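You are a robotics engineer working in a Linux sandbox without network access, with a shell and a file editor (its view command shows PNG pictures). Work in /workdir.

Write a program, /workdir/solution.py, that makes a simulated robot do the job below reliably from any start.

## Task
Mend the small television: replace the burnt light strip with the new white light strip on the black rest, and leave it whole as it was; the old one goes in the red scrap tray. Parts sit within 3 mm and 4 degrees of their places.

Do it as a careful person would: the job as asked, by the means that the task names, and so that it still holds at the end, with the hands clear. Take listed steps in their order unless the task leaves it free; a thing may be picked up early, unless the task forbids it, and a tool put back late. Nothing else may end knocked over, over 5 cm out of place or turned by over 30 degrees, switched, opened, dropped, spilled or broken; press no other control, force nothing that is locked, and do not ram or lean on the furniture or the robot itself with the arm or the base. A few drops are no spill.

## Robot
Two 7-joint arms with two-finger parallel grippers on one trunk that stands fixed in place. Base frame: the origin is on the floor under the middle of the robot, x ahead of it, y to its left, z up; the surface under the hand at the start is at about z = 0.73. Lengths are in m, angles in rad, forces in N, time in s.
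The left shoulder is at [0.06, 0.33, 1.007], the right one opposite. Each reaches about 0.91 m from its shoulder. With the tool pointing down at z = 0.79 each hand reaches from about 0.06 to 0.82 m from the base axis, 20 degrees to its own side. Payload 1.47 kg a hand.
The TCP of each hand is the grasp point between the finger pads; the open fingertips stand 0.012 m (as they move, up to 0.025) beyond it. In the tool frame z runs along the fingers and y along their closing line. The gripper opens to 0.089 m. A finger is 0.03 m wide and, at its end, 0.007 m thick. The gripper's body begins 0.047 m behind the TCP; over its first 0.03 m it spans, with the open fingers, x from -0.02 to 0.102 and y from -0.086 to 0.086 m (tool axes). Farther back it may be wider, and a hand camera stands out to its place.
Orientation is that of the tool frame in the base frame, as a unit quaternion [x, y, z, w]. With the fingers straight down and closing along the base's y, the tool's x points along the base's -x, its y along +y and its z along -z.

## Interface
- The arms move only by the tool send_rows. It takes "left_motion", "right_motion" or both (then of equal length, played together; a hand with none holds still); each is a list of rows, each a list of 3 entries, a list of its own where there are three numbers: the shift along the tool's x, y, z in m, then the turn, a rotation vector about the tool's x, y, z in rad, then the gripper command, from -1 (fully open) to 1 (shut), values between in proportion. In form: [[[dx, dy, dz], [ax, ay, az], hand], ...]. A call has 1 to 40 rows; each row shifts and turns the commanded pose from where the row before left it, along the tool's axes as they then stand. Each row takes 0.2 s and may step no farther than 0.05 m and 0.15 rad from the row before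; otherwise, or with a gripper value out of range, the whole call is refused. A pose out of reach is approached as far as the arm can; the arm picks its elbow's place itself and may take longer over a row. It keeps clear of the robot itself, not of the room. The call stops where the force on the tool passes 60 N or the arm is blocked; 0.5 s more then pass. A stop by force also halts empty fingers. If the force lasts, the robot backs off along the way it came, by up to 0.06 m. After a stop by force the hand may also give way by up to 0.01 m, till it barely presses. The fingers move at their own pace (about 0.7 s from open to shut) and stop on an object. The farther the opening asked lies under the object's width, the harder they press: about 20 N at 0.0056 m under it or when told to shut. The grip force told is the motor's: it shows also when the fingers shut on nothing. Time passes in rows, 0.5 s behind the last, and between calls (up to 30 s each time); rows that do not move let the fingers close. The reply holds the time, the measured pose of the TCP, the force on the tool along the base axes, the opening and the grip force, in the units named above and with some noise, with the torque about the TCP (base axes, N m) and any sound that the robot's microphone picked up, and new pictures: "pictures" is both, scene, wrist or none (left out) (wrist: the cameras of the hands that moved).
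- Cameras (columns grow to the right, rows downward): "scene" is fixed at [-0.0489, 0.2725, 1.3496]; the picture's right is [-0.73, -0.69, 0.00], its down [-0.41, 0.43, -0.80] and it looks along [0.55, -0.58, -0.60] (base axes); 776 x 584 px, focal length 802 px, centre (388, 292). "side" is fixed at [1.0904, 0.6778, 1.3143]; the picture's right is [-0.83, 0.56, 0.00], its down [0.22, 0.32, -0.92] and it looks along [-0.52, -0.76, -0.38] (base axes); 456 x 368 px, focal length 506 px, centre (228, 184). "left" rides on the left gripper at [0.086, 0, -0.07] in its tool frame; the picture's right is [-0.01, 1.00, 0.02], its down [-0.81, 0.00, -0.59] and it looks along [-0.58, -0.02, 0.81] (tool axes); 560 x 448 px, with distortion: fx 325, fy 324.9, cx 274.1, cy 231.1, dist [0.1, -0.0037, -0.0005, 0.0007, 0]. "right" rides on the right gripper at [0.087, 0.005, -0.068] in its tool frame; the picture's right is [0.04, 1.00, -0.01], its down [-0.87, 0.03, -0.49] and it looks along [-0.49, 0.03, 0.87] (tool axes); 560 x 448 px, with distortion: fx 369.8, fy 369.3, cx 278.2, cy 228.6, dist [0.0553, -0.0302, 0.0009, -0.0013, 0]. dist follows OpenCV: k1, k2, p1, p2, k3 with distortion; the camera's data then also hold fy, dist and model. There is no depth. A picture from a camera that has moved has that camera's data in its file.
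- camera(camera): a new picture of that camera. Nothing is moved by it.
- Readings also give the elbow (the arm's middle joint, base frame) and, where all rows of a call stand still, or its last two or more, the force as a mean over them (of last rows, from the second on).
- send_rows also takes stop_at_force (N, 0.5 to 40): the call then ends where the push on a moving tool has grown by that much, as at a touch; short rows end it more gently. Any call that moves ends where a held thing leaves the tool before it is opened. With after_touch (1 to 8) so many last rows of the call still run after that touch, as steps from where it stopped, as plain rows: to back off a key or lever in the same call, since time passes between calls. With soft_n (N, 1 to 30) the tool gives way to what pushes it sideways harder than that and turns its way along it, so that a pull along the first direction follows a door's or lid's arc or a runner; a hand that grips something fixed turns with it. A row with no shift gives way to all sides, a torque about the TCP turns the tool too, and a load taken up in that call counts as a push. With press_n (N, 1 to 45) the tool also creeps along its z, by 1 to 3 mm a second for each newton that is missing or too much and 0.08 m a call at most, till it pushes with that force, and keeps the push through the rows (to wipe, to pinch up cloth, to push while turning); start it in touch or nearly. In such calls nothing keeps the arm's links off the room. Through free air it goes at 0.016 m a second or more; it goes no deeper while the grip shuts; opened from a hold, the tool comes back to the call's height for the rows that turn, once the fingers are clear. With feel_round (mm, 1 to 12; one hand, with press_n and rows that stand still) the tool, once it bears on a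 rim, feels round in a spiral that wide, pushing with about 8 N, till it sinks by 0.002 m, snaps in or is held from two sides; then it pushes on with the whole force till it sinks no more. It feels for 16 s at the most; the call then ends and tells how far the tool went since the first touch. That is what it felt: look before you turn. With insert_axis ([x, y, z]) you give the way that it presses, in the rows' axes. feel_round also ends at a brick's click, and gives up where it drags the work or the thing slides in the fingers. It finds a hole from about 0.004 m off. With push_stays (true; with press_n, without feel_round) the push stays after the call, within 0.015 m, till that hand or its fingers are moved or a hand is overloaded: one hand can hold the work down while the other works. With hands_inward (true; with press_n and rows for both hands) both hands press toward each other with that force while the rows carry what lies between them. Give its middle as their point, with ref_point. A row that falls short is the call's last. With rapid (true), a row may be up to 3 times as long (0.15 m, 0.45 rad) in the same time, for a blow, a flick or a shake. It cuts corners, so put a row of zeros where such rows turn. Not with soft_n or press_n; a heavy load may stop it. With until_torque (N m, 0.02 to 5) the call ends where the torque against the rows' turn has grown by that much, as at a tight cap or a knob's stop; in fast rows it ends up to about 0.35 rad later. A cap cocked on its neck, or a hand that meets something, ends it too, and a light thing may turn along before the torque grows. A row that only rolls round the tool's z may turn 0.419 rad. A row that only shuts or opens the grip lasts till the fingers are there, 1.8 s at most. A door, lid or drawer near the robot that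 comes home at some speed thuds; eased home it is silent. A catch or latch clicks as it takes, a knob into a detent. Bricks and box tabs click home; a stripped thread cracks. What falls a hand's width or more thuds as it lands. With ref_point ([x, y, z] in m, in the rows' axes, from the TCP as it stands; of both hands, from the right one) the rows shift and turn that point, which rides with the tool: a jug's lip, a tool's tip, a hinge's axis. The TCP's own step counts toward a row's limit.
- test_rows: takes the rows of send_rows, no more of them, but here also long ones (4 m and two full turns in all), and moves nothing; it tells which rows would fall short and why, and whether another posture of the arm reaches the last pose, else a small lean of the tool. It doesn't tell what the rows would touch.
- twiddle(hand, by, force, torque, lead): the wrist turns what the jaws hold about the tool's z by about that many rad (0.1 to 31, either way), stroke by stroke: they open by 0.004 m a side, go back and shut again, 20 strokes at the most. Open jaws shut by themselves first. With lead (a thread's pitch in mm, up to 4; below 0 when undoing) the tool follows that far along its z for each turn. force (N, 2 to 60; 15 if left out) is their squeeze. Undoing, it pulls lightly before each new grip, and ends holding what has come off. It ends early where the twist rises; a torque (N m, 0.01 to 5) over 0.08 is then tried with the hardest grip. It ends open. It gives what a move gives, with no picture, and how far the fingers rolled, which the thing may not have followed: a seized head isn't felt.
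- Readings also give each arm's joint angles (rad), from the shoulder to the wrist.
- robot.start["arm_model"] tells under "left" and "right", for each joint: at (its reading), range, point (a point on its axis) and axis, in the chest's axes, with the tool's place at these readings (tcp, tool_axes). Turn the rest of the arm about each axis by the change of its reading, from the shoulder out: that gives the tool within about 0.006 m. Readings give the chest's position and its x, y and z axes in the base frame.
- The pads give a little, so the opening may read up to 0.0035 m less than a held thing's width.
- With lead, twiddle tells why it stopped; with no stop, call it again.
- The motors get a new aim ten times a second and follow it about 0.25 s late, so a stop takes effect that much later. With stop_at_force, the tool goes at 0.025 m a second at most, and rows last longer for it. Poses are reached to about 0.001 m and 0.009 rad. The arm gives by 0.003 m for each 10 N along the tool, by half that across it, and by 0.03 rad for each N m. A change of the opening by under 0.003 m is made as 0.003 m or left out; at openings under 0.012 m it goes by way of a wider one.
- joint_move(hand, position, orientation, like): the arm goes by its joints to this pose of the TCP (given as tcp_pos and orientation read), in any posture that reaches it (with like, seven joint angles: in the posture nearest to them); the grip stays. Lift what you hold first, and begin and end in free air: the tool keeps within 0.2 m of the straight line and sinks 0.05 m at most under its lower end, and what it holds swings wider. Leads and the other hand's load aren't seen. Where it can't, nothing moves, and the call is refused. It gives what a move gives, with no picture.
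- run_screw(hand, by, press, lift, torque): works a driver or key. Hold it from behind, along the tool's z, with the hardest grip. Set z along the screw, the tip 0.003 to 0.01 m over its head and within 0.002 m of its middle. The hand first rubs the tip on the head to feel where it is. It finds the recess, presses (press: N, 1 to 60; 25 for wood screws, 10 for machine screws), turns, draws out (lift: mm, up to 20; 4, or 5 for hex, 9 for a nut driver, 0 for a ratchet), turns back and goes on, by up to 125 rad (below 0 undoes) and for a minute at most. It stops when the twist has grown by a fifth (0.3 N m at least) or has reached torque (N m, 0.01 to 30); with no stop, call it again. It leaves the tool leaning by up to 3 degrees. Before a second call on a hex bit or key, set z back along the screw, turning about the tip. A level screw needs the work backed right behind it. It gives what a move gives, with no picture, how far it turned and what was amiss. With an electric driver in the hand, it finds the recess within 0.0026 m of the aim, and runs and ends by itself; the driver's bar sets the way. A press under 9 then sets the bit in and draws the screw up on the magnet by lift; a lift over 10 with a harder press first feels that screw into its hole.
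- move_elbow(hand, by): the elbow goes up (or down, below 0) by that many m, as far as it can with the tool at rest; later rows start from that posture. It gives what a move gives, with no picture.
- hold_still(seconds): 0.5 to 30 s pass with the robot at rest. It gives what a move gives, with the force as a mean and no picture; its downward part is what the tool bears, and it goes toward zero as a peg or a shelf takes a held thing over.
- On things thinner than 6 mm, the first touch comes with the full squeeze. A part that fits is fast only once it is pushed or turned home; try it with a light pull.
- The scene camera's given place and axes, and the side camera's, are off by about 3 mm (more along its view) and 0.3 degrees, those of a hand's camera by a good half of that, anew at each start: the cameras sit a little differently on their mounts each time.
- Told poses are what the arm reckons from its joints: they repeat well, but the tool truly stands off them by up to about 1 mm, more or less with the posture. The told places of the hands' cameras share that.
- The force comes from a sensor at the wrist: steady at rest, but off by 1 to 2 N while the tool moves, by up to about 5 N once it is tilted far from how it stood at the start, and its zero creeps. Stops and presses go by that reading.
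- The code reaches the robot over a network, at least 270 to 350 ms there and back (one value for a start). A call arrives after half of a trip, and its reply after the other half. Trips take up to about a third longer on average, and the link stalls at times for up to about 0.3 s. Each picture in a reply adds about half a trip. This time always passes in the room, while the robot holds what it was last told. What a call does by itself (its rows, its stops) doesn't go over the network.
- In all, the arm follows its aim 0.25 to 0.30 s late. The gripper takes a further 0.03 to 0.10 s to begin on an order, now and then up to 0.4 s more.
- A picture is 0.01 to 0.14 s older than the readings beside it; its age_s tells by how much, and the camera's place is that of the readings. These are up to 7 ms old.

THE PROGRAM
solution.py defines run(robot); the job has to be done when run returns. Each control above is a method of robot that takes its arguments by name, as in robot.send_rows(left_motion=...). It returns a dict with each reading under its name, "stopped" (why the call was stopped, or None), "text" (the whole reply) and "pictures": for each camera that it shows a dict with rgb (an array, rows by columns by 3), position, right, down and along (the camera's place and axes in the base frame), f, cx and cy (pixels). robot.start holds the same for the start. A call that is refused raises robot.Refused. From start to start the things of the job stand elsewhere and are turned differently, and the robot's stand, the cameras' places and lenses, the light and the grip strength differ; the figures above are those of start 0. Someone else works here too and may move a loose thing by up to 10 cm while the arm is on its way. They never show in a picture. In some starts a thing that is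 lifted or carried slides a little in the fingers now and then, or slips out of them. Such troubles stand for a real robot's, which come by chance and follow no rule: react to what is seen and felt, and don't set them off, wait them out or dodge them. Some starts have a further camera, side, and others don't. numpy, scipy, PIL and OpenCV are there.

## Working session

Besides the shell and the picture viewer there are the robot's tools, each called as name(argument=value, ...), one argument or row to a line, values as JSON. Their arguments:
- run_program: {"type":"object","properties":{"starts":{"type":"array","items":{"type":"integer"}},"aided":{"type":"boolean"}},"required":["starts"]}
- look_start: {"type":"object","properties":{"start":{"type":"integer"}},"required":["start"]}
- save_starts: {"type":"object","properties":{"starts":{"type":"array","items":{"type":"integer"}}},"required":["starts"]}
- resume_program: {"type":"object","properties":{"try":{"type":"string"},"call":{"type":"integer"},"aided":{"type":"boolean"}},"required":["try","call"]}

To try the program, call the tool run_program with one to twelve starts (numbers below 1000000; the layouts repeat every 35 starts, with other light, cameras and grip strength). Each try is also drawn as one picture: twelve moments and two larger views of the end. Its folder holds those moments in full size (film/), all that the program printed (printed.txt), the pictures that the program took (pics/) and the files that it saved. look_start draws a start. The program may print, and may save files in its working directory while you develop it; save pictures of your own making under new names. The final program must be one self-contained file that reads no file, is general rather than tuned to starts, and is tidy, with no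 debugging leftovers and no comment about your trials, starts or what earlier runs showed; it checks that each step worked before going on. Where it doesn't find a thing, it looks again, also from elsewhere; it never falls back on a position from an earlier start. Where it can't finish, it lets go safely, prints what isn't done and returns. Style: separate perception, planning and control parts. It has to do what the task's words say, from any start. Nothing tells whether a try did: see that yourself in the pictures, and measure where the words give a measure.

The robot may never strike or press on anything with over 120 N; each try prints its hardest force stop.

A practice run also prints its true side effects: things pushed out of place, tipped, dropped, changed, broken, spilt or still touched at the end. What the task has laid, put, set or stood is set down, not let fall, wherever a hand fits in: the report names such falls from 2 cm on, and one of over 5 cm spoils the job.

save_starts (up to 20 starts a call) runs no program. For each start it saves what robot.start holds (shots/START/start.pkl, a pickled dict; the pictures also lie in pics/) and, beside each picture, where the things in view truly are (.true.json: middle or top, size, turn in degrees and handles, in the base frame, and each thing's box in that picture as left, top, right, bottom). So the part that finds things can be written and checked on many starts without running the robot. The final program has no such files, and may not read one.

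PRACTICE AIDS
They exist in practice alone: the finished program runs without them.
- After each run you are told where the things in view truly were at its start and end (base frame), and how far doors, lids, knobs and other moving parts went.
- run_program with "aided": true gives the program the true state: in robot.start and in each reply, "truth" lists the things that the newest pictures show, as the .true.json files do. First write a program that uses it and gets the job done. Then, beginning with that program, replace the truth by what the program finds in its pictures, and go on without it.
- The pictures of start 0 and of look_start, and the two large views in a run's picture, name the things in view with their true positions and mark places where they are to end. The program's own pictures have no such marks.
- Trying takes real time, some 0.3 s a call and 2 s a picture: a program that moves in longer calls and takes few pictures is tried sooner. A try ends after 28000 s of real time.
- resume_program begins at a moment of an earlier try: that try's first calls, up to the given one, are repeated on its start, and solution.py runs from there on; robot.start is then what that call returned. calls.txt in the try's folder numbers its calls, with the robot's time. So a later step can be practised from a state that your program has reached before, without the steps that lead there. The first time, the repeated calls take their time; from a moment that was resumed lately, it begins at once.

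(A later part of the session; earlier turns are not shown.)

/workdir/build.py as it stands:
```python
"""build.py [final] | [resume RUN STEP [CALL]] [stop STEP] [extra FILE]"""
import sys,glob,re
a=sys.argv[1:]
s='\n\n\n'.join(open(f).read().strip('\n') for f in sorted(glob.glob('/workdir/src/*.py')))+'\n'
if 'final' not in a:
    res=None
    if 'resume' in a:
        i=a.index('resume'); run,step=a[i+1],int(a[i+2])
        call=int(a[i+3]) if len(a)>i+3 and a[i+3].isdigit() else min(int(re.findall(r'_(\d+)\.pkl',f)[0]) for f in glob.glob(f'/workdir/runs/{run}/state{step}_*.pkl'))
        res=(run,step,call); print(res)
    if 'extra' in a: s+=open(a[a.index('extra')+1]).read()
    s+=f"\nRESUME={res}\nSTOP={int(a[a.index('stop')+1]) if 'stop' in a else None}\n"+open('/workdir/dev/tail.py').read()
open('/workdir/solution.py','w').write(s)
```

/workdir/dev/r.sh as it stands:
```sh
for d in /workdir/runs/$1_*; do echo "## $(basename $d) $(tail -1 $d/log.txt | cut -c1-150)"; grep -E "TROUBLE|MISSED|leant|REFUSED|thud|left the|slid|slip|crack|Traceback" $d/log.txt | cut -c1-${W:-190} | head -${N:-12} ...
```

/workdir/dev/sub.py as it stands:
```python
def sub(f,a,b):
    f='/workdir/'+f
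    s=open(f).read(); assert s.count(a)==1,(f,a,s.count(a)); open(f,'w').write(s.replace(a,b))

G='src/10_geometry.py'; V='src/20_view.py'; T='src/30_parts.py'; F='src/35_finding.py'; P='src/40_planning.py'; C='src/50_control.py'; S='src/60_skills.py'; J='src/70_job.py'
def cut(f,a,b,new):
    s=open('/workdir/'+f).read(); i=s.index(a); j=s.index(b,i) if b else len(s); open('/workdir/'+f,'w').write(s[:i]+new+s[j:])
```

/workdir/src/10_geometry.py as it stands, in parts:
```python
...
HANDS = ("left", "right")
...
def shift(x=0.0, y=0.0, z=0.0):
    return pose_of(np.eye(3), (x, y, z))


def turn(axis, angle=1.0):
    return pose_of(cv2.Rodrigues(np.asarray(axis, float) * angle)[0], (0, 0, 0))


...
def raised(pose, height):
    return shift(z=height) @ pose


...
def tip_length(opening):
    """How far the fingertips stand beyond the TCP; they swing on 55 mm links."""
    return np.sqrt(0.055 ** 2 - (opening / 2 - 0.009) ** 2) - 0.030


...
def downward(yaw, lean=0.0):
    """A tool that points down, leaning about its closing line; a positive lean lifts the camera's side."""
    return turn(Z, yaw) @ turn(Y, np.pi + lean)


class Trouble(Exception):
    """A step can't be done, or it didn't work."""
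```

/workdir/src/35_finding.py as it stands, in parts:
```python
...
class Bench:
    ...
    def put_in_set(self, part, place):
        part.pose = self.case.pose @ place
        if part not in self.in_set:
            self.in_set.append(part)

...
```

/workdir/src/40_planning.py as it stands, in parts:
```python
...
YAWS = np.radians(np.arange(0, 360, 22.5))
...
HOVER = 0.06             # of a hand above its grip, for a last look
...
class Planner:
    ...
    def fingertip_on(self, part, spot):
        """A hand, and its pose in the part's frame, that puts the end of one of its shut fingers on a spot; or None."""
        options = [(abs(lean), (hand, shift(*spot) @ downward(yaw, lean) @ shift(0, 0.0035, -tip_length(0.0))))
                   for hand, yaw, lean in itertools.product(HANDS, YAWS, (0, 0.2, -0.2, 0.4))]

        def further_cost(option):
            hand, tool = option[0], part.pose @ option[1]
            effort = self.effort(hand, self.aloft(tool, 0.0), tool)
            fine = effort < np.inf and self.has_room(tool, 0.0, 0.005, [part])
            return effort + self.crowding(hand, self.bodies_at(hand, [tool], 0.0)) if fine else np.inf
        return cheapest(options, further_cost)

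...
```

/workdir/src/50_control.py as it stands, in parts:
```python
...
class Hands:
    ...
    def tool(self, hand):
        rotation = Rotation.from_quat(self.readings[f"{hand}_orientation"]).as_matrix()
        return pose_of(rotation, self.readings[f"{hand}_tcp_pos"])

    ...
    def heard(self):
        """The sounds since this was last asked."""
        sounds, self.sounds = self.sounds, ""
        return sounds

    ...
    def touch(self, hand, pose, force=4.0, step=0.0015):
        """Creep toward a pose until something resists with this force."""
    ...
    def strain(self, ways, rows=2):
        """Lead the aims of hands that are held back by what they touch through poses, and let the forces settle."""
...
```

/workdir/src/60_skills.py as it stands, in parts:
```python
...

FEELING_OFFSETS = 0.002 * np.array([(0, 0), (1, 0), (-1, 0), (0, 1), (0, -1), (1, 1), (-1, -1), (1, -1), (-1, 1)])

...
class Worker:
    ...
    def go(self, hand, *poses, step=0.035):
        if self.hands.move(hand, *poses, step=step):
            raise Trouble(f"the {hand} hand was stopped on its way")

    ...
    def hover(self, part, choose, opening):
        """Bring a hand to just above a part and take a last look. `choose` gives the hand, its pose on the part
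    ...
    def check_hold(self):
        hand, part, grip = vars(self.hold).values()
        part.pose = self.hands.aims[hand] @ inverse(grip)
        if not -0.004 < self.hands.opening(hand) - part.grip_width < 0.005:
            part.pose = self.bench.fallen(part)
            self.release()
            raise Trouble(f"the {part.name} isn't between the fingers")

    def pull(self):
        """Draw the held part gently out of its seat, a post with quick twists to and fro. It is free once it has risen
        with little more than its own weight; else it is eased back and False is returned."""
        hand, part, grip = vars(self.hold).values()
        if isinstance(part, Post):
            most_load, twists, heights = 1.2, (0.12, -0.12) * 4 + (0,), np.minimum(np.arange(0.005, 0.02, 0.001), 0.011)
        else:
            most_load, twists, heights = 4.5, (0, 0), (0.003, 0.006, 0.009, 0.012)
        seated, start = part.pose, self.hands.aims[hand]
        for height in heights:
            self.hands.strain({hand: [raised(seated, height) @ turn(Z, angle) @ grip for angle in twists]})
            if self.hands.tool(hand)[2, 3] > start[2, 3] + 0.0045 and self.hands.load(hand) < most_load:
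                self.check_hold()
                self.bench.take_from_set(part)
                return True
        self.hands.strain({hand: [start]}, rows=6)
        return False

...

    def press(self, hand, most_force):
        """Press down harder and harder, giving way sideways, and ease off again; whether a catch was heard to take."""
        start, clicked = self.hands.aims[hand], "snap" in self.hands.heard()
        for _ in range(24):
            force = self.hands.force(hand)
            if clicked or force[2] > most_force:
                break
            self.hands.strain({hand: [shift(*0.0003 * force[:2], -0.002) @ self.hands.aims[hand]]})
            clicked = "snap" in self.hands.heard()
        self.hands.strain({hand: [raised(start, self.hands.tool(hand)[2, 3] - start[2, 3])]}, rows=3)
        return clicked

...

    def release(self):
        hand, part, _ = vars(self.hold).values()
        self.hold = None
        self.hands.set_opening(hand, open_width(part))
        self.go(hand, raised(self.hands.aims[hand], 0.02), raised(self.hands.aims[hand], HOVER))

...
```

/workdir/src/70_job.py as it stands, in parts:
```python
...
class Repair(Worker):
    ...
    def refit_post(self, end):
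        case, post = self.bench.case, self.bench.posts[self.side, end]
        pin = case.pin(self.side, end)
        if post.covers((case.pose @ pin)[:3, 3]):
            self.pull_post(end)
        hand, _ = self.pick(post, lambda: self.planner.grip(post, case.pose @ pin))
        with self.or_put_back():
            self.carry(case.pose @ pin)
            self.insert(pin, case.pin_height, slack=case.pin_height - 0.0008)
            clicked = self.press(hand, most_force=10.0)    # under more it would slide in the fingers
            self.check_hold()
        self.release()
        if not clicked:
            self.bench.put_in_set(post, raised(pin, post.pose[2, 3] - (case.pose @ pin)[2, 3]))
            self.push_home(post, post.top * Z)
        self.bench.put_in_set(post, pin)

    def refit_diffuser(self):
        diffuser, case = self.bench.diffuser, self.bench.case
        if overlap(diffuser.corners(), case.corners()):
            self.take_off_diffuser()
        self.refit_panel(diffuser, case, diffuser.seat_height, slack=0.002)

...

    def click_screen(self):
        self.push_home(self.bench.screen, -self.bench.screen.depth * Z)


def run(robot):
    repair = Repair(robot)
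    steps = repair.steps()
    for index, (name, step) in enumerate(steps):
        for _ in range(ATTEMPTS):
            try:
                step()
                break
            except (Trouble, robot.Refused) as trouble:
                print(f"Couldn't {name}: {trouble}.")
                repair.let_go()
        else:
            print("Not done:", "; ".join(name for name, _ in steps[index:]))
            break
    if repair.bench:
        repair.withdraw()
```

run_program(
  starts=[1,6,8,9],
  aided=true,
)

```text
start 1: the program ran to its end; ended at 540 s after 288 calls; force stops 0; side effects: none; picture: runs/035_start1/film.png
truly, at the start (base frame, m): small television case middle [0.639, -0.284, 0.755], turned -98.0 degrees; white light strip middle [0.512, -0.067, 0.752], turned 91.0 degrees; silver-framed screen middle [0.639, -0.284, 0.784], turned -98.0 degrees; scrap top [0.452, -0.355, 0.739], turned -97.0 degrees; red scrap tray middle [0.452, -0.355, 0.747], turned -97.0 degrees; black rest middle [0.507, -0.081, 0.741], turned -95.0 degrees
truly, at the end (base frame, m): small television case middle [0.618, -0.286, 0.755], turned -95.0 degrees; white light strip middle [0.658, -0.289, 0.753], turned 85.0 degrees; white light strip middle [0.578, -0.282, 0.753], turned -95.0 degrees; white diffuser panel middle [0.689, 0.055, 0.774], turned -99.0 degrees; silver-framed screen middle [0.689, 0.054, 0.75], turned -99.0 degrees; blue support post middle [0.675, -0.239, 0.755], turned -80.0 degrees; blue support post middle [0.612, -0.368, 0.757], turned -94.0 degrees; blue support post middle [0.583, -0.235, 0.759], turned -95.0 degrees; blue support post middle [0.575, -0.329, 0.759], turned -95.0 degrees; burnt light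 strip middle [0.452, -0.357, 0.744], turned -98.0 degrees; scrap top [0.452, -0.355, 0.739], turned -97.0 degrees; black rest middle [0.507, -0.081, 0.741], turned -95.0 degrees; red scrap tray middle [0.452, -0.355, 0.747], turned -97.0 degrees
Couldn't press on the first post: its catch doesn't take.
Couldn't press on the first post: the post is nowhere to be seen.
Couldn't press on the first post: the post is nowhere to be seen.
Couldn't press on the first post: the post is nowhere to be seen.
Couldn't press on the first post: the post is nowhere to be seen.
Not done: press on the first post; press on the second post; put back the diffuser; put back the screen; click the screen home
END call 288 t540 cpu 37

start 6: the program ran to its end; ended at 599 s after 299 calls; force stops 0; side effects: none; picture: runs/035_start6/film.png
truly, at the start (base frame, m): small television case middle [0.487, 0.049, 0.742], turned -89.0 degrees; white light strip middle [0.334, 0.058, 0.738], turned -94.0 degrees; silver-framed screen middle [0.487, 0.049, 0.77], turned -89.0 degrees; scrap top [0.323, -0.28, 0.726], turned -101.0 degrees; black rest middle [0.334, 0.058, 0.728], turned -94.0 degrees; red scrap tray middle [0.323, -0.28, 0.733], turned -101.0 degrees; backlight leaflet middle [0.707, -0.035, 0.849], turned -86.0 degrees
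truly, at the end (base frame, m): small television case middle [0.455, 0.068, 0.742], turned -83.0 degrees; white light strip middle [0.495, 0.072, 0.739], turned -83.0 degrees; white light strip middle [0.415, 0.063, 0.739], turned -82.0 degrees; white diffuser panel middle [0.515, -0.252, 0.761], turned -88.0 degrees; silver-framed screen middle [0.516, -0.251, 0.737], turned -89.0 degrees; blue support post middle [0.488, 0.119, 0.746], turned -83.0 degrees; blue support post middle [0.499, 0.026, 0.746], turned -83.0 degrees; blue support post middle [0.423, 0.105, 0.742], turned -119.0 degrees; blue support post middle [0.475, -0.023, 0.744], turned -87.0 degrees; burnt light strip middle [0.324, -0.281, 0.731], turned -101.0 degrees; scrap top [0.323, -0.28, 0.726], turned -101.0 degrees; red valve middle [0.605, 0.529, 0.762], turned -111.0 degrees; black rest middle [0.334, 0.058, 0.728], turned -94.0 degrees; red scrap tray middle [0.323, -0.28, 0.733], turned -101.0 degrees; backlight leaflet middle [0.707, -0.035, 0.849], turned -86.0 degrees
Couldn't press on the first post: its catch doesn't take.
Couldn't press on the first post: the post is nowhere to be seen.
Couldn't press on the first post: the post is nowhere to be seen.
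Couldn't press on the first post: the post is nowhere to be seen.
Couldn't press on the first post: the post is nowhere to be seen.
Not done: press on the first post; press on the second post; put back the diffuser; put back the screen; click the screen home
END call 299 t599 cpu 75

start 8: the program ran to its end; ended at 622 s after 355 calls; force stops 0; side effects: none; picture: runs/035_start8/film.png
truly, at the start (base frame, m): small television case middle [0.584, 0.114, 0.752], turned -73.0 degrees; white light strip middle [0.383, 0.106, 0.75], turned 95.0 degrees; silver-framed screen middle [0.584, 0.114, 0.778], turned -73.0 degrees; scrap top [0.455, -0.116, 0.738], turned -73.0 degrees; red scrap tray middle [0.455, -0.116, 0.745], turned -73.0 degrees; black rest middle [0.384, 0.116, 0.74], turned -87.0 degrees
truly, at the end (base frame, m): small television case middle [0.563, 0.119, 0.752], turned -79.0 degrees; white light strip middle [0.597, 0.126, 0.75], turned -79.0 degrees; white light strip middle [0.527, 0.113, 0.75], turned 101.0 degrees; white diffuser panel middle [0.672, -0.17, 0.769], turned -72.0 degrees; silver-framed screen middle [0.673, -0.17, 0.748], turned -72.0 degrees; blue support post middle [0.589, 0.168, 0.756], turned -79.0 degrees; blue support post middle [0.606, 0.085, 0.756], turned -79.0 degrees; blue support post middle [0.519, 0.154, 0.756], turned -78.0 degrees; blue support post middle [0.548, 0.07, 0.753], turned -114.0 degrees; burnt light strip middle [0.456, -0.116, 0.743], turned -73.0 degrees; scrap top [0.456, -0.117, 0.738], turned -73.0 degrees; black rest middle [0.384, 0.116, 0.74], turned -87.0 degrees; red scrap tray middle [0.456, -0.117, 0.745], turned -73.0 degrees
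Couldn't press on the second post: its catch doesn't take.
Couldn't press on the second post: the post doesn't show where it was seen before.
Couldn't press on the second post: the post is nowhere to be seen.
Couldn't press on the second post: the post doesn't show where it was seen before.
Couldn't press on the second post: the post doesn't show where it was seen before.
Not done: press on the second post; put back the diffuser; put back the screen; click the screen home
END call 355 t622 cpu 50

start 9: the program ran to its end; ended at 535 s after 305 calls; force stops 1, the hardest at 60 N; side effects: none; picture: runs/035_start9/film.png
truly, at the start (base frame, m): small television case middle [0.713, 0.171, 0.756], turned -72.0 degrees; white light strip middle [0.523, 0.205, 0.753], turned 99.0 degrees; silver-framed screen middle [0.713, 0.171, 0.785], turned -72.0 degrees; scrap top [0.577, -0.16, 0.74], turned -76.0 degrees; black rest middle [0.525, 0.188, 0.742], turned -84.0 degrees; red scrap tray middle [0.577, -0.16, 0.748], turned -76.0 degrees
truly, at the end (base frame, m): small television case middle [0.693, 0.17, 0.756], turned -68.0 degrees; white light strip middle [0.729, 0.185, 0.754], turned 112.0 degrees; white light strip middle [0.656, 0.155, 0.754], turned -68.0 degrees; white diffuser panel middle [0.633, 0.479, 0.776], turned -72.0 degrees; silver-framed screen middle [0.634, 0.479, 0.751], turned -72.0 degrees; blue support post middle [0.726, 0.228, 0.757], turned -100.0 degrees; blue support post middle [0.723, 0.092, 0.758], turned -68.0 degrees; blue support post middle [0.639, 0.199, 0.76], turned -68.0 degrees; blue support post middle [0.674, 0.111, 0.76], turned -68.0 degrees; burnt light strip middle [0.577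, -0.159, 0.745], turned -76.0 degrees; scrap top [0.577, -0.16, 0.74], turned -76.0 degrees; red scrap tray middle [0.577, -0.16, 0.748], turned -76.0 degrees; black rest middle [0.525, 0.188, 0.742], turned -84.0 degrees
Couldn't press on the first post: its catch doesn't take.
Couldn't press on the first post: the post is nowhere to be seen.
Couldn't press on the first post: the post is nowhere to be seen.
Couldn't press on the first post: the post is nowhere to be seen.
Couldn't press on the first post: the post is nowhere to be seen.
Not done: press on the first post; press on the second post; put back the diffuser; put back the screen; click the screen home
END call 305 t534 cpu 33
```

```bash
cd /workdir && N=10 sh dev/r.sh 035
```

```text
## 035_start1 END call 288 t540 cpu 37
     MISSED scrap tray [ 0.4543 -0.3546  0.7558] [-7.5 -0.   0. ] size 1.0471 n187 0.53 moved [ 2.5 -1.4  0. ] ERR [ 2.3  0.4 -2.8] -0.5
TROUBLE press on the first post -> its catch doesn't take
     MISSED case [ 0.6423 -0.2847  0.7758] [-5.  0.  0.] size 1.0525 n62 0.33 moved [ 2.9 -1.3  2.1] ERR [24.3  1.3  0.8] 0.0
     MISSED post [ 0.6657 -0.2441  0.7525] [-4.9  0.   0. ] size 1.0525 n9 0.04 moved [ 3.5  0.2 -0. ] ERR [-9.3 -5.1  7.1] -14.9
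     MISSED post [ 0.6738 -0.2421  0.7465] [-4.9  0.  -0. ] size 1.0525 n16 0.14 moved [-0.2 -2.7 -0. ] ERR [-1.2 -3.1  1.1] -14.9
     MISSED post [ 0.6722 -0.2397  0.7465] [-4.9 -0.  -0. ] size 1.0525 n17 0.42 moved [-1.7 -0.3 -0. ] ERR [-2.8 -0.7  1.1] -14.9
     MISSED post [ 0.6751 -0.2383  0.7465] [-5.  0. -0.] size 1.0525 n22 0.43 moved [-1.9 -0.2  0. ] ERR [0.1 0.7 1.1] -15.0
     MISSED post [ 0.6751 -0.2383  0.7464] [-5. -0. -0.] size 1.0525 n22 0.43 moved [94.6 82.   0. ] ERR [0.1 0.7 1.1] -15.0
     MISSED post [ 0.6722 -0.2399  0.7464] [-5. -0. -0.] size 1.0525 n16 0.33 moved [-1.7 -0.5  0. ] ERR [-2.8 -0.9  1.1] -15.0
     MISSED post [ 0.6732 -0.2358  0.7464] [-5.  0. -0.] size 1.0525 n17 0.42 moved [-0.5  3.6  0. ] ERR [-1.8  3.2  1.1] -15.0
scr 35.2, scr 2.4, dif 2.1, pos -0.9, pos -0.9, bur 1.4, new -0.0, pos 5.6, 
## 035_start6 END call 299 t599 cpu 75
     MISSED case [0.4852 0.0508 0.7617] [ 4.8 -0.   0. ] size 1.0380 n95 0.63 moved [-2.9  1.6 -0.2] ERR [ 0.2  0.8 -0. ] -0.2
TROUBLE press on the first post -> its catch doesn't take
     MISSED case [0.485  0.0528 0.7599] [ 2.9 -0.   0. ] size 1.0380 n20 0.09 moved [ 0.5  0.3 -1.3] ERR [ 30.  -15.2  -1.8] -4.1
     MISSED case [0.4571 0.0469 0.7616] [ 7.1 -0.  -0. ] size 1.0380 n90 0.29 moved [ 0.9 -0.7  0.4] ERR [  2.1 -21.1  -0.2] 0.1
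     MISSED case [0.4547 0.0675 0.7616] [ 7. -0. -0.] size 1.0380 n147 0.66 moved [ 1.  -2.3  0.3] ERR [-0.3 -0.5 -0.1] 0.0
     MISSED post [0.4097 0.1084 0.7401] [ 7. -0.  0.] size 1.0380 n10 0.17 moved [-0.2 -0.3  0. ] ERR [-13.3   3.4   7.6] 36.0
     MISSED post [0.419  0.1034 0.7347] [7. 0. 0.] size 1.0380 n17 0.36 moved [-1.7 -3.3  0. ] ERR [-4.  -1.6  2.2] 36.0
     MISSED post [0.4201 0.1067 0.7347] [ 7. -0. -0.] size 1.0380 n17 0.42 moved [-1.4  0.7 -0. ] ERR [-2.9  1.7  2.2] 36.0
     MISSED post [0.4186 0.1058 0.7347] [ 7.  0. -0.] size 1.0380 n19 0.43 moved [-2.3 -1.1  0. ] ERR [-4.4  0.8  2.2] 36.0
     MISSED post [0.3635 0.1732 0.7347] [ 7. -0.  0.] size 1.0380 n13 0.29 moved [ 0.7 -2.  -0. ] ERR [-59.5  68.2   2.2] 36.0
scr 32.9, scr -0.2, dif 0.4, pos -0.2, pos -0.1, bur 0.7, new -0.4, pos 5.2, 
## 035_start8 END call 355 t622 cpu 50
TROUBLE press on the second post -> its catch doesn't take
     MISSED case [0.5807 0.1137 0.7718] [17.9 -0.   0. ] size 0.9347 n27 0.20 moved [-2.9 -0.2  2.2] ERR [17.7 -5.3  2.1] 6.9
     MISSED post [0.5375 0.0709 0.7508] [11.4 -0.   0. ] size 0.9347 n14 0.25 moved [ 1.7  0.4 -0. ] ERR [-10.5   0.9   6.4] 35.4
     MISSED post [0.5446 0.069  0.7452] [11.4 -0.  -0. ] size 0.9347 n15 0.29 moved [-1.6 -0.2 -0. ] ERR [-3.4 -1.   0.8] 35.4
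     MISSED post [0.5446 0.0688 0.7452] [11.3 -0.  -0. ] size 0.9347 n16 0.38 moved [ 1.2 -2.3  0. ] ERR [-3.4 -1.2  0.8] 35.3
     MISSED post [0.5446 0.069  0.7454] [11.2  0.   0. ] size 0.9347 n16 0.38 moved [-1.7 -0.3 -0. ] ERR [-3.4 -1.   1. ] 35.2
     MISSED post [0.5446 0.0688 0.7454] [11.3 -0.  -0. ] size 0.9347 n18 0.43 moved [ 1.1 -1.3  0. ] ERR [-3.4 -1.2  1. ] 35.3
     MISSED post [0.5448 0.0687 0.7452] [11.2  0.   0. ] size 0.9347 n15 0.29 moved [-1.5 -0.4  0. ] ERR [-3.2 -1.3  0.8] 35.2
     MISSED post [0.5435 0.0709 0.7452] [11.3 -0.  -0. ] size 0.9347 n24 0.58 moved [-2.1  0.3  0. ] ERR [-4.5  0.9  0.8] 35.3
     MISSED post [0.5444 0.0689 0.7452] [11.2 -0.   0. ] size 0.9347 n21 0.46 moved [ 0.7 -1.7  0. ] ERR [-3.6 -1.1  0.8] 35.2
scr 30.6, scr 0.2, dif -0.3, pos 0.1, pos 0.6, bur -0.5, new 0.1, pos 7.1, pos 7.1, pos 7.1, pos 7.1, pos 5.1, pos 4.8, 
## 035_start9 END call 305 t534 cpu 33
     MISSED screen [ 0.3809 -0.0515  0.79  ] [6.8 0.  0. ] size 0.9879 n93 0.47 moved [-2.2 -4.6 -0. ] 
TROUBLE press on the first post -> its catch doesn't take
     MISSED case [0.7133 0.1588 0.7665] [21.9 -0.  -0. ] size 1.0516 n58 0.28 moved [ 0.4 -9.4 -9.2] ERR [ 20.3 -11.2  -9.5] -0.1
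     MISSED post [0.7127 0.2251 0.754 ] [22.  0. -0.] size 1.0516 n7 0.12 moved [-0.1 -2.9  0. ] ERR [-13.3  -2.9   6.6] 32.0
     MISSED post [0.7228 0.2249 0.7483] [22. -0.  0.] size 1.0516 n14 0.29 moved [-1.3 -3.5  0. ] ERR [-3.2 -3.1  1. ] 32.0
     MISSED post [0.7247 0.2275 0.7483] [22. -0.  0.] size 1.0516 n21 0.50 moved [ 1.6 -0.6  0. ] ERR [-1.3 -0.5  1. ] 32.0
     MISSED post [0.7223 0.2284 0.7483] [22. -0. -0.] size 1.0516 n19 0.29 moved [-1.7  0.1 -0. ] ERR [-3.7  0.4  1. ] 32.0
TROUBLE press on the first post -> the post is nowhere to be seen
     MISSED post [0.7121 0.2263 0.754 ] [21.8  0.  -0. ] size 1.0516 n10 0.12 moved [-0.9 -1.2  0. ] ERR [-13.9  -1.7   6.6] 31.8
     MISSED post [0.7257 0.2288 0.7479] [21.8 -0.   0. ] size 1.0516 n18 0.46 moved [1.6 0.9 0. ] ERR [-0.3  0.8  0.6] 31.8
scr 34.1, scr 1.0, dif 1.2, pos -0.4, pos -0.5, bur 1.1, new 0.2, pos 5.5, 
```

```bash
cd /workdir && for s in 1 9; do sed -n '/step 9 /,/TROUBLE/p' runs/035_start$s/log.txt | sed '/TROUBLE/q' | cut -c1-130 | sed 's/ q3=.* q7=[-0-9.]*//' | sed -n '9,40p'; done
```

```text
  131 send_ r6 t269 p[0.6862, -0.2427, 0.7896] F[0.7, 0.1, 0.0] w0.0147 
  132 send_ r1 t270 p[0.6863, -0.2426, 0.7874] F[0.5, 0.2, 0.4] w0.0147 
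  133 send_ r11 t273 p[0.6868, -0.2424, 0.7825] F[-0.1, -0.1, 1.1] w0.0147 ['touch']
     short post 5.6
  134 send_ r5 t274 p[0.6863, -0.2423, 0.7825] F[0.27, -0.4, 3.32] w0.0147 
  135 send_ r5 t276 p[0.6865, -0.2421, 0.782] F[-0.74, 0.05, 5.36] w0.0147 
  136 send_ r5 t278 p[0.6863, -0.2423, 0.7817] F[-1.45, -0.55, 7.65] w0.0147 
  137 send_ r5 t280 p[0.6859, -0.2428, 0.7813] F[-1.01, -0.24, 9.59] w0.0147 
  138 send_ r5 t282 p[0.6857, -0.2429, 0.781] F[-2.54, -0.39, 12.71] w0.0147 
  139 send_ r6 t284 p[0.6859, -0.2426, 0.7817] F[-0.52, -0.97, 2.97] w0.0147 
  140 send_ r2 t286 p[0.6859, -0.2426, 0.7808] F[-0.2, -0.13, 0.53] w0.0287 
  141 send_ r3 t287 p[0.6852, -0.2425, 0.8403] F[0.4, 0.1, -0.3] w0.0287 
  142 send_ r2 t289 p[0.6854, -0.2423, 0.8405] F[0.54, -0.01, -0.09] w0.0000 
  143 send_ r1 t290 p[0.6896, -0.2428, 0.856] F[0.2, 0.2, -0.6] w0.0000 
  144 look right
     saw case [ 0.6394 -0.2834  0.7737] [-8.8  0.   0. ] size 1.0525 n172 0.97 moved [ 0.2 -0.2  0.1] ERR [ 0.4 -1.4 -1.3] 0.2
     saw post [ 0.6862 -0.2441  0.7525] [-8.8  0.   0. ] size 1.0525 n38 1.00 moved [ 0.  -1.4  0. ] ERR [ 0.2 -3.1 -3.9] 0.2
  145 send_ r2 t292 p[0.6902, -0.244, 0.8104] F[0.4, 0.2, 0.5] w0.0000 
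  146 send_ r15 t295 p[0.6903, -0.2433, 0.799] F[0.5, 0.1, 1.1] w0.0000 ['touch']
  147 send_ r5 t297 p[0.6898, -0.2437, 0.7989] F[0.65, 0.36, 3.07] w0.0000 
  148 send_ r5 t299 p[0.6913, -0.2437, 0.798] F[1.1, 0.31, 4.47] w0.0000 
  149 send_ r5 t301 p[0.6917, -0.2443, 0.7976] F[1.0, 0.09, 6.14] w0.0000 
  150 send_ r5 t303 p[0.6932, -0.2436, 0.7966] F[2.12, 0.29, 7.53] w0.0000 
  151 send_ r5 t305 p[0.694, -0.244, 0.7964] F[1.96, 0.49, 9.06] w0.0000 
  152 send_ r5 t307 p[0.6951, -0.2437, 0.7956] F[2.82, 0.61, 10.21] w0.0000 
  153 send_ r5 t309 p[0.6974, -0.2441, 0.7945] F[4.32, 0.43, 10.86] w0.0000 
  154 send_ r5 t311 p[0.6932, -0.244, 0.7819] F[-0.4, -0.67, 0.84] w0.0000 
  155 send_ r5 t312 p[0.6933, -0.2442, 0.781] F[-0.1, -0.02, 1.12] w0.0000 
  156 send_ r5 t314 p[0.6933, -0.2441, 0.7806] F[-1.25, -0.65, 4.06] w0.0000 
  157 send_ r5 t316 p[0.6935, -0.2442, 0.7805] F[-0.47, 0.03, 5.77] w0.0000 
  158 send_ r5 t318 p[0.6935, -0.2442, 0.7802] F[-2.95, -0.32, 8.94] w0.0000 
  159 send_ r5 t320 p[0.6938, -0.244, 0.7795] F[-1.94, -0.32, 9.76] w0.0000 
  134 send_ l6 t266 p[0.7364, 0.2269, 0.7924] F[-0.1, 0.0, 0.2] w0.0149 
  135 send_ l1 t267 p[0.7364, 0.2263, 0.7889] F[0.0, -0.1, 0.0] w0.0149 
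  136 send_ l11 t269 p[0.7375, 0.2261, 0.7842] F[0.5, 0.2, 0.5] w0.0149 ['touch']
     short post 5.5
  137 send_ l5 t271 p[0.7371, 0.226, 0.7842] F[-0.97, 0.2, 3.34] w0.0149 
  138 send_ l5 t273 p[0.7371, 0.226, 0.7839] F[-1.21, -0.37, 5.2] w0.0149 
  139 send_ l5 t274 p[0.7366, 0.2257, 0.7833] F[-2.15, 0.16, 7.59] w0.0149 
  140 send_ l5 t276 p[0.7365, 0.2258, 0.7828] F[-3.93, 0.02, 9.17] w0.0149 
  141 send_ l5 t278 p[0.7363, 0.2258, 0.7824] F[-1.88, -0.07, 10.81] w0.0149 
  142 send_ l6 t280 p[0.7365, 0.2258, 0.7824] F[0.81, -0.18, 0.55] w0.0149 
  143 send_ l2 t282 p[0.7364, 0.2258, 0.7824] F[0.12, 0.12, -0.05] w0.0289 
  144 send_ l3 t283 p[0.736, 0.2265, 0.8415] F[-0.1, 0.1, -0.5] w0.0289 
  145 send_ l2 t285 p[0.7364, 0.2263, 0.842] F[0.01, -0.02, -0.15] w0.0000 
  146 send_ l1 t286 p[0.7392, 0.2276, 0.8578] F[0.0, 0.2, -0.1] w0.0000 
  147 look left
     saw case [0.713  0.1682 0.7756] [17.9  0.  -0. ] size 1.0516 n143 0.96 moved [ 0.1 -0.8  0.1] ERR [-0.  -1.8 -0.3] -0.1
     saw post [0.7365 0.2256 0.754 ] [17.9  0.  -0. ] size 1.0516 n37 0.96 moved [-0.   0.1 -0. ] ERR [ 0.5 -1.4 -0.4] -0.1
  148 send_ l2 t288 p[0.7401, 0.2264, 0.8106] F[-0.1, 0.2, -0.5] w0.0000 
  149 send_ l15 t292 p[0.7408, 0.2264, 0.7979] F[-0.2, -0.1, 0.9] w0.0000 ['touch']
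  150 send_ l5 t293 p[0.7404, 0.2263, 0.7978] F[-0.87, 0.38, 2.78] w0.0000 
  151 send_ l5 t295 p[0.741, 0.2262, 0.7977] F[0.27, 0.25, 4.46] w0.0000 
  152 send_ l5 t297 p[0.7414, 0.2257, 0.7976] F[-0.2, 0.24, 6.53] w0.0000 
  153 send_ l5 t299 p[0.7426, 0.2255, 0.7966] F[0.66, -0.56, 8.01] w0.0000 
  154 send_ l5 t301 p[0.7431, 0.2252, 0.7963] F[1.22, -0.11, 9.18] w0.0000 
  155 send_ l5 t303 p[0.744, 0.2252, 0.7956] F[1.96, -0.61, 10.52] w0.0000 
  156 send_ l5 t304 p[0.7446, 0.2253, 0.7953] F[0.11, -0.39, 12.4] w0.0000 
  157 send_ l5 t306 p[0.7448, 0.2253, 0.7951] F[0.31, 0.13, 13.65] w0.0000 
  158 send_ l5 t308 p[0.7451, 0.2253, 0.7949] F[-1.68, 0.43, 16.33] w0.0000 
  159 send_ l5 t310 p[0.7453, 0.2254, 0.7948] F[-1.28, 1.14, 18.54] w0.0000 
  160 send_ l5 t312 p[0.7458, 0.2259, 0.7945] F[-0.54, 0.61, 20.17] w0.0000 
  161 send_ l5 t314 p[0.7459, 0.2258, 0.7944] F[-1.69, 1.04, 22.67] w0.0000 
  162 send_ l5 t316 p[0.7467, 0.2258, 0.7944] F[-1.2, 0.35, 24.49] w0.0000 
```

```bash
cd /workdir && cat > /tmp/e.py <<'EOF'
exec(open('/workdir/dev/sub.py').read())
cut(S,'    def press(self','    def release(self','''    def press(self, hand, spot, most_force, twists=(0,)):
        """Press down on a spot harder and harder, twisting about it and giving way sideways, and ease off again;
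        whether a catch was heard to take."""
        start, clicked = self.hands.aims[hand], "snap" in self.hands.heard()
        for _ in range(20):
            force = self.hands.force(hand)
            if clicked or self.hands.tool(hand)[2, 3] < start[2, 3] - 0.007:
                break
            deeper = shift(*0.0003 * force[:2], -0.002 * (force[2] < most_force)) @ self.hands.aims[hand]
            self.hands.strain({hand: [shift(*spot) @ turn(Z, angle) @ shift(*-spot) @ deeper for angle in twists]})
            clicked = "snap" in self.hands.heard()
        self.hands.strain({hand: [raised(start, self.hands.tool(hand)[2, 3] - start[2, 3])]}, rows=3)
        return clicked

''')
sub(S,"1.2, (0.12, -0.12) * 4 + (0,), np","1.2, TWISTS, np")
sub(S,"FEELING_OFFSETS = 0.002","TWISTS = (0.12, -0.12) * 4 + (0,)    # they break a post's friction on its pin\nFEELING_OFFSETS = 0.002")
cut(J,"            clicked = self.press(hand, most_force=10.0)","    def refit_diffuser",'''            clicked = self.press(hand, post.pose[:3, 3], most_force=11.0, twists=TWISTS)
            self.check_hold()
            if not clicked:
                raise Trouble("it doesn't click")
        self.release()
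        self.bench.put_in_set(post, pin)

''')
cut(J,'    def click_screen','def run(','''    def click_screen(self):
        screen = self.bench.screen
        hand, pose = self.hover(screen, lambda: self.planner.fingertip_on(screen, -screen.depth * Z), 0.0)
        target = screen.pose @ pose
        self.go(hand, raised(target, 0.014))
        clicked = self.hands.touch(hand, raised(target, -0.008)) and self.press(hand, screen.pose[:3, 3], most_force=42.0)
        self.go(hand, raised(target, HOVER))
        if not clicked:
            raise Trouble("its catch doesn't take")


''')
cut(P,'''        """A hand, and its pose in the part's frame, that puts the end''','''                   for hand, yaw, lean in itertools.product(HANDS, YAWS, (0, 0.2''','''        """A hand, and its pose in the part's frame, that puts its shut fingertips on a spot; or None."""
        options = [(abs(lean), (hand, shift(*spot) @ downward(yaw, lean) @ shift(z=-tip_length(0.0))))
''')
EOF
python /tmp/e.py && python build.py resume 035_start1 9 stop 11; sed -n '/step 9 /,/step 10/p' runs/035_start8/log.txt | cut -c1-130 | sed 's/ q3=.* q7=[-0-9.]*//' | head -34;  for s in 6 9; do sed -n '/step 5 /,/step 7/p' runs/035_start$s/log.txt | grep -E "[lr]21|case" | cut -c1-130 | sed 's/ q3=.* q7=[-0-9.]*//'; done
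```

```text
('035_start1', 9, 125)
== step 9 press on the first post: call 143 t281 cpu 23
  144 send_ l3 t283 p[0.562, 0.1834, 0.8339] F[-0.2, 0.1, -0.2] w0.0275 
  145 look left
     saw case [0.5823 0.1179 0.7694] [17.4 -0.   0. ] size 0.9347 n87 0.72 moved [-1.   4.1 -0.2] ERR [-0.7  2.9 -0.4] 0.4
     saw post [0.5615 0.1849 0.7457] [17.4 -0.   0. ] size 0.9347 n38 1.00 moved [ 1.  -3.5 -0. ] ERR [-0.5 -0.1  0.3] 0.4
  146 send_ l2 t285 p[0.5613, 0.1848, 0.7922] F[-0.2, 0.0, -0.2] w0.0275 
  147 send_ l13 t288 p[0.5612, 0.1853, 0.7743] F[0.1, 0.3, -0.4] w0.0275 
  148 send_ l2 t290 p[0.5612, 0.1853, 0.7743] F[-0.04, 0.32, -0.23] w0.0131 
  149 send_ l5 t292 p[0.536, 0.1475, 0.7889] F[-0.1, 0.6, -0.6] w0.0131 
  150 send_ l1 t293 p[0.5359, 0.1473, 0.7856] F[-0.4, -0.1, 0.0] w0.0131 
  151 send_ l11 t294 p[0.5358, 0.1477, 0.7827] F[0.0, 0.2, 0.0] w0.0131 ['touch']
     short post 7.1
  152 send_ l2 t296 p[0.5359, 0.1476, 0.7864] F[0.2, 0.3, -0.4] w0.0131 
  153 send_ l1 t297 p[0.5367, 0.1477, 0.7853] F[-0.2, 0.0, -0.4] w0.0131 
  154 send_ l11 t298 p[0.5379, 0.1476, 0.7827] F[0.1, 0.4, -0.1] w0.0131 ['touch']
     short post 7.1
  155 send_ l2 t300 p[0.5377, 0.1477, 0.7864] F[-0.2, 0.3, -0.1] w0.0131 
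  156 send_ l1 t301 p[0.5342, 0.147, 0.7853] F[0.1, 0.4, -0.1] w0.0131 
  157 send_ l11 t303 p[0.5346, 0.1469, 0.7826] F[0.1, -0.1, 0.1] w0.0131 ['touch']
     short post 7.1
  158 send_ l2 t304 p[0.5342, 0.147, 0.7866] F[-0.2, 0.0, -0.4] w0.0131 
  159 send_ l1 t305 p[0.5353, 0.1497, 0.7852] F[-0.1, 0.3, -0.3] w0.0131 
  160 send_ l11 t307 p[0.5354, 0.1493, 0.7827] F[0.0, 0.0, -0.1] w0.0131 ['touch']
     short post 7.1
  161 send_ l2 t308 p[0.5352, 0.1497, 0.7869] F[0.2, 0.2, -0.3] w0.0131 
  162 send_ l1 t309 p[0.536, 0.145, 0.7849] F[-0.2, 0.4, -0.4] w0.0131 
  163 send_ l11 t311 p[0.5363, 0.1449, 0.7806] F[0.7, 0.1, 0.0] w0.0131 ['touch']
     short post 5.1
  164 send_ l5 t313 p[0.5365, 0.1451, 0.7805] F[-0.95, 0.24, 4.0] w0.0131 
  165 send_ l5 t315 p[0.5369, 0.1448, 0.7802] F[-0.78, -0.35, 5.94] w0.0131 
  166 send_ l5 t316 p[0.537, 0.1447, 0.7797] F[-2.19, 0.12, 8.39] w0.0131 
  167 send_ l5 t318 p[0.5367, 0.145, 0.779] F[-1.19, 0.38, 9.77] w0.0131 
  168 send_ l5 t320 p[0.537, 0.145, 0.7785] F[-1.9, 0.62, 12.15] w0.0131 
  169 send_ l6 t322 p[0.5371, 0.145, 0.7785] F[2.62, -1.36, -1.07] w0.0131 
     saw case [0.4876 0.0484 0.7618] [ 1.4 -0.   0. ] size 1.0380 n156 0.88 moved [ 1.  -2.   0.3] ERR [0.6 0.4 0. ] 0.4
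  74 send_ l21 t184 p[0.4468, 0.0939, 0.769] F[0.02, -0.38, -3.02] w0.0145 
  75 send_ l21 t189 p[0.4468, 0.0938, 0.7712] F[0.02, -0.21, 1.75] w0.0145 ['heard: pop']
     saw case [0.4873 0.0493 0.7619] [ 1.5 -0.   0. ] size 1.0380 n110 0.88 moved [-0.3  0.8  0.1] ERR [0.3 0.3 0.2] 0.5
     saw case [0.4881 0.0492 0.7619] [ 1.3 -0.   0. ] size 1.0380 n120 0.71 moved [ 0.8 -0.1 -0. ] ERR [1.1 0.2 0.2] 0.3
  88 send_ l21 t214 p[0.4497, 0.0009, 0.7686] F[0.42, -0.55, -3.07] w0.0145 
  89 send_ l21 t219 p[0.4496, 0.0005, 0.7698] F[-0.05, -0.34, -3.03] w0.0145 
  90 send_ l21 t224 p[0.4498, 0.0012, 0.7707] F[-0.03, -0.48, -2.8] w0.0145 
  91 send_ l21 t230 p[0.4499, 0.0009, 0.7723] F[-0.02, -0.32, 0.07] w0.0145 ['heard: pop']
     MISSED case [0.4852 0.0508 0.7617] [ 4.8 -0.   0. ] size 1.0380 n95 0.63 moved [-2.9  1.6 -0.2] ERR [ 0.2  0.8 -0. ] -0.2
     saw case [0.4852 0.0508 0.7617] [ 4.8 -0.  -0. ] size 1.0380 n95 0.63 moved [-4.9 26.1 -0.2] ERR [ 0.2  0.8 -0. ] -0.2
     saw case [0.7128 0.1687 0.7757] [17.9  0.  -0. ] size 1.0516 n159 0.93 moved [ 1.2 -0.8  0.7] ERR [ 0.8 -1.3 -0.3] -0.1
  64 send_ l21 t142 p[0.7365, 0.2255, 0.7842] F[0.72, -0.22, 1.77] w0.0149 ['heard: pop']
     saw case [0.7127 0.169  0.7757] [17.9  0.  -0. ] size 1.0516 n120 0.88 moved [-0.   0.3 -0. ] ERR [ 0.7 -1.  -0.3] -0.1
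     saw case [0.7128 0.169  0.7759] [17.9  0.  -0. ] size 1.0516 n140 1.00 moved [ 0.  -0.   0.2] ERR [ 0.8 -1.  -0.1] -0.1
  77 send_ l21 t166 p[0.7638, 0.1386, 0.7863] F[0.29, -0.32, 0.54] w0.0143 ['heard: pop']
     saw case [0.7129 0.169  0.7754] [17.9  0.  -0. ] size 1.0516 n111 1.00 moved [ 0.2 -0.  -0.4] ERR [ 0.9 -1.  -0.5] -0.1
```

resume_program(
  try="035_start1",
  call=125,
  aided=true,
)

```text
start 1: the program ran to its end; ended at 351 s after 32 calls; force stops 0; side effects: none; picture: runs/036_start1/film.png
truly, at the start (base frame, m): small television case middle [0.639, -0.284, 0.755], turned -98.0 degrees; white light strip middle [0.512, -0.067, 0.752], turned 91.0 degrees; silver-framed screen middle [0.639, -0.284, 0.784], turned -98.0 degrees; scrap top [0.452, -0.355, 0.739], turned -97.0 degrees; red scrap tray middle [0.452, -0.355, 0.747], turned -97.0 degrees; black rest middle [0.507, -0.081, 0.741], turned -95.0 degrees
truly, at the end (base frame, m): small television case middle [0.64, -0.282, 0.755], turned -99.0 degrees; white light strip middle [0.681, -0.288, 0.753], turned 82.0 degrees; white light strip middle [0.601, -0.277, 0.753], turned -98.0 degrees; white diffuser panel middle [0.689, 0.055, 0.774], turned -99.0 degrees; silver-framed screen middle [0.689, 0.054, 0.75], turned -99.0 degrees; blue support post middle [0.687, -0.242, 0.759], turned -81.0 degrees; blue support post middle [0.673, -0.335, 0.759], turned -96.0 degrees; blue support post middle [0.608, -0.23, 0.759], turned -99.0 degrees; blue support post middle [0.594, -0.323, 0.759], turned -99.0 degrees; burnt light strip middle [0.452, -0.357, 0.744], turned -98.0 degrees; scrap top [0.452, -0.355, 0.739], turned -97.0 degrees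; red scrap tray middle [0.452, -0.355, 0.747], turned -97.0 degrees; backlight leaflet middle [0.924, -0.242, 0.86], turned -105.0 degrees; black rest middle [0.507, -0.081, 0.741], turned -95.0 degrees
END call 157 t351 cpu 1
```

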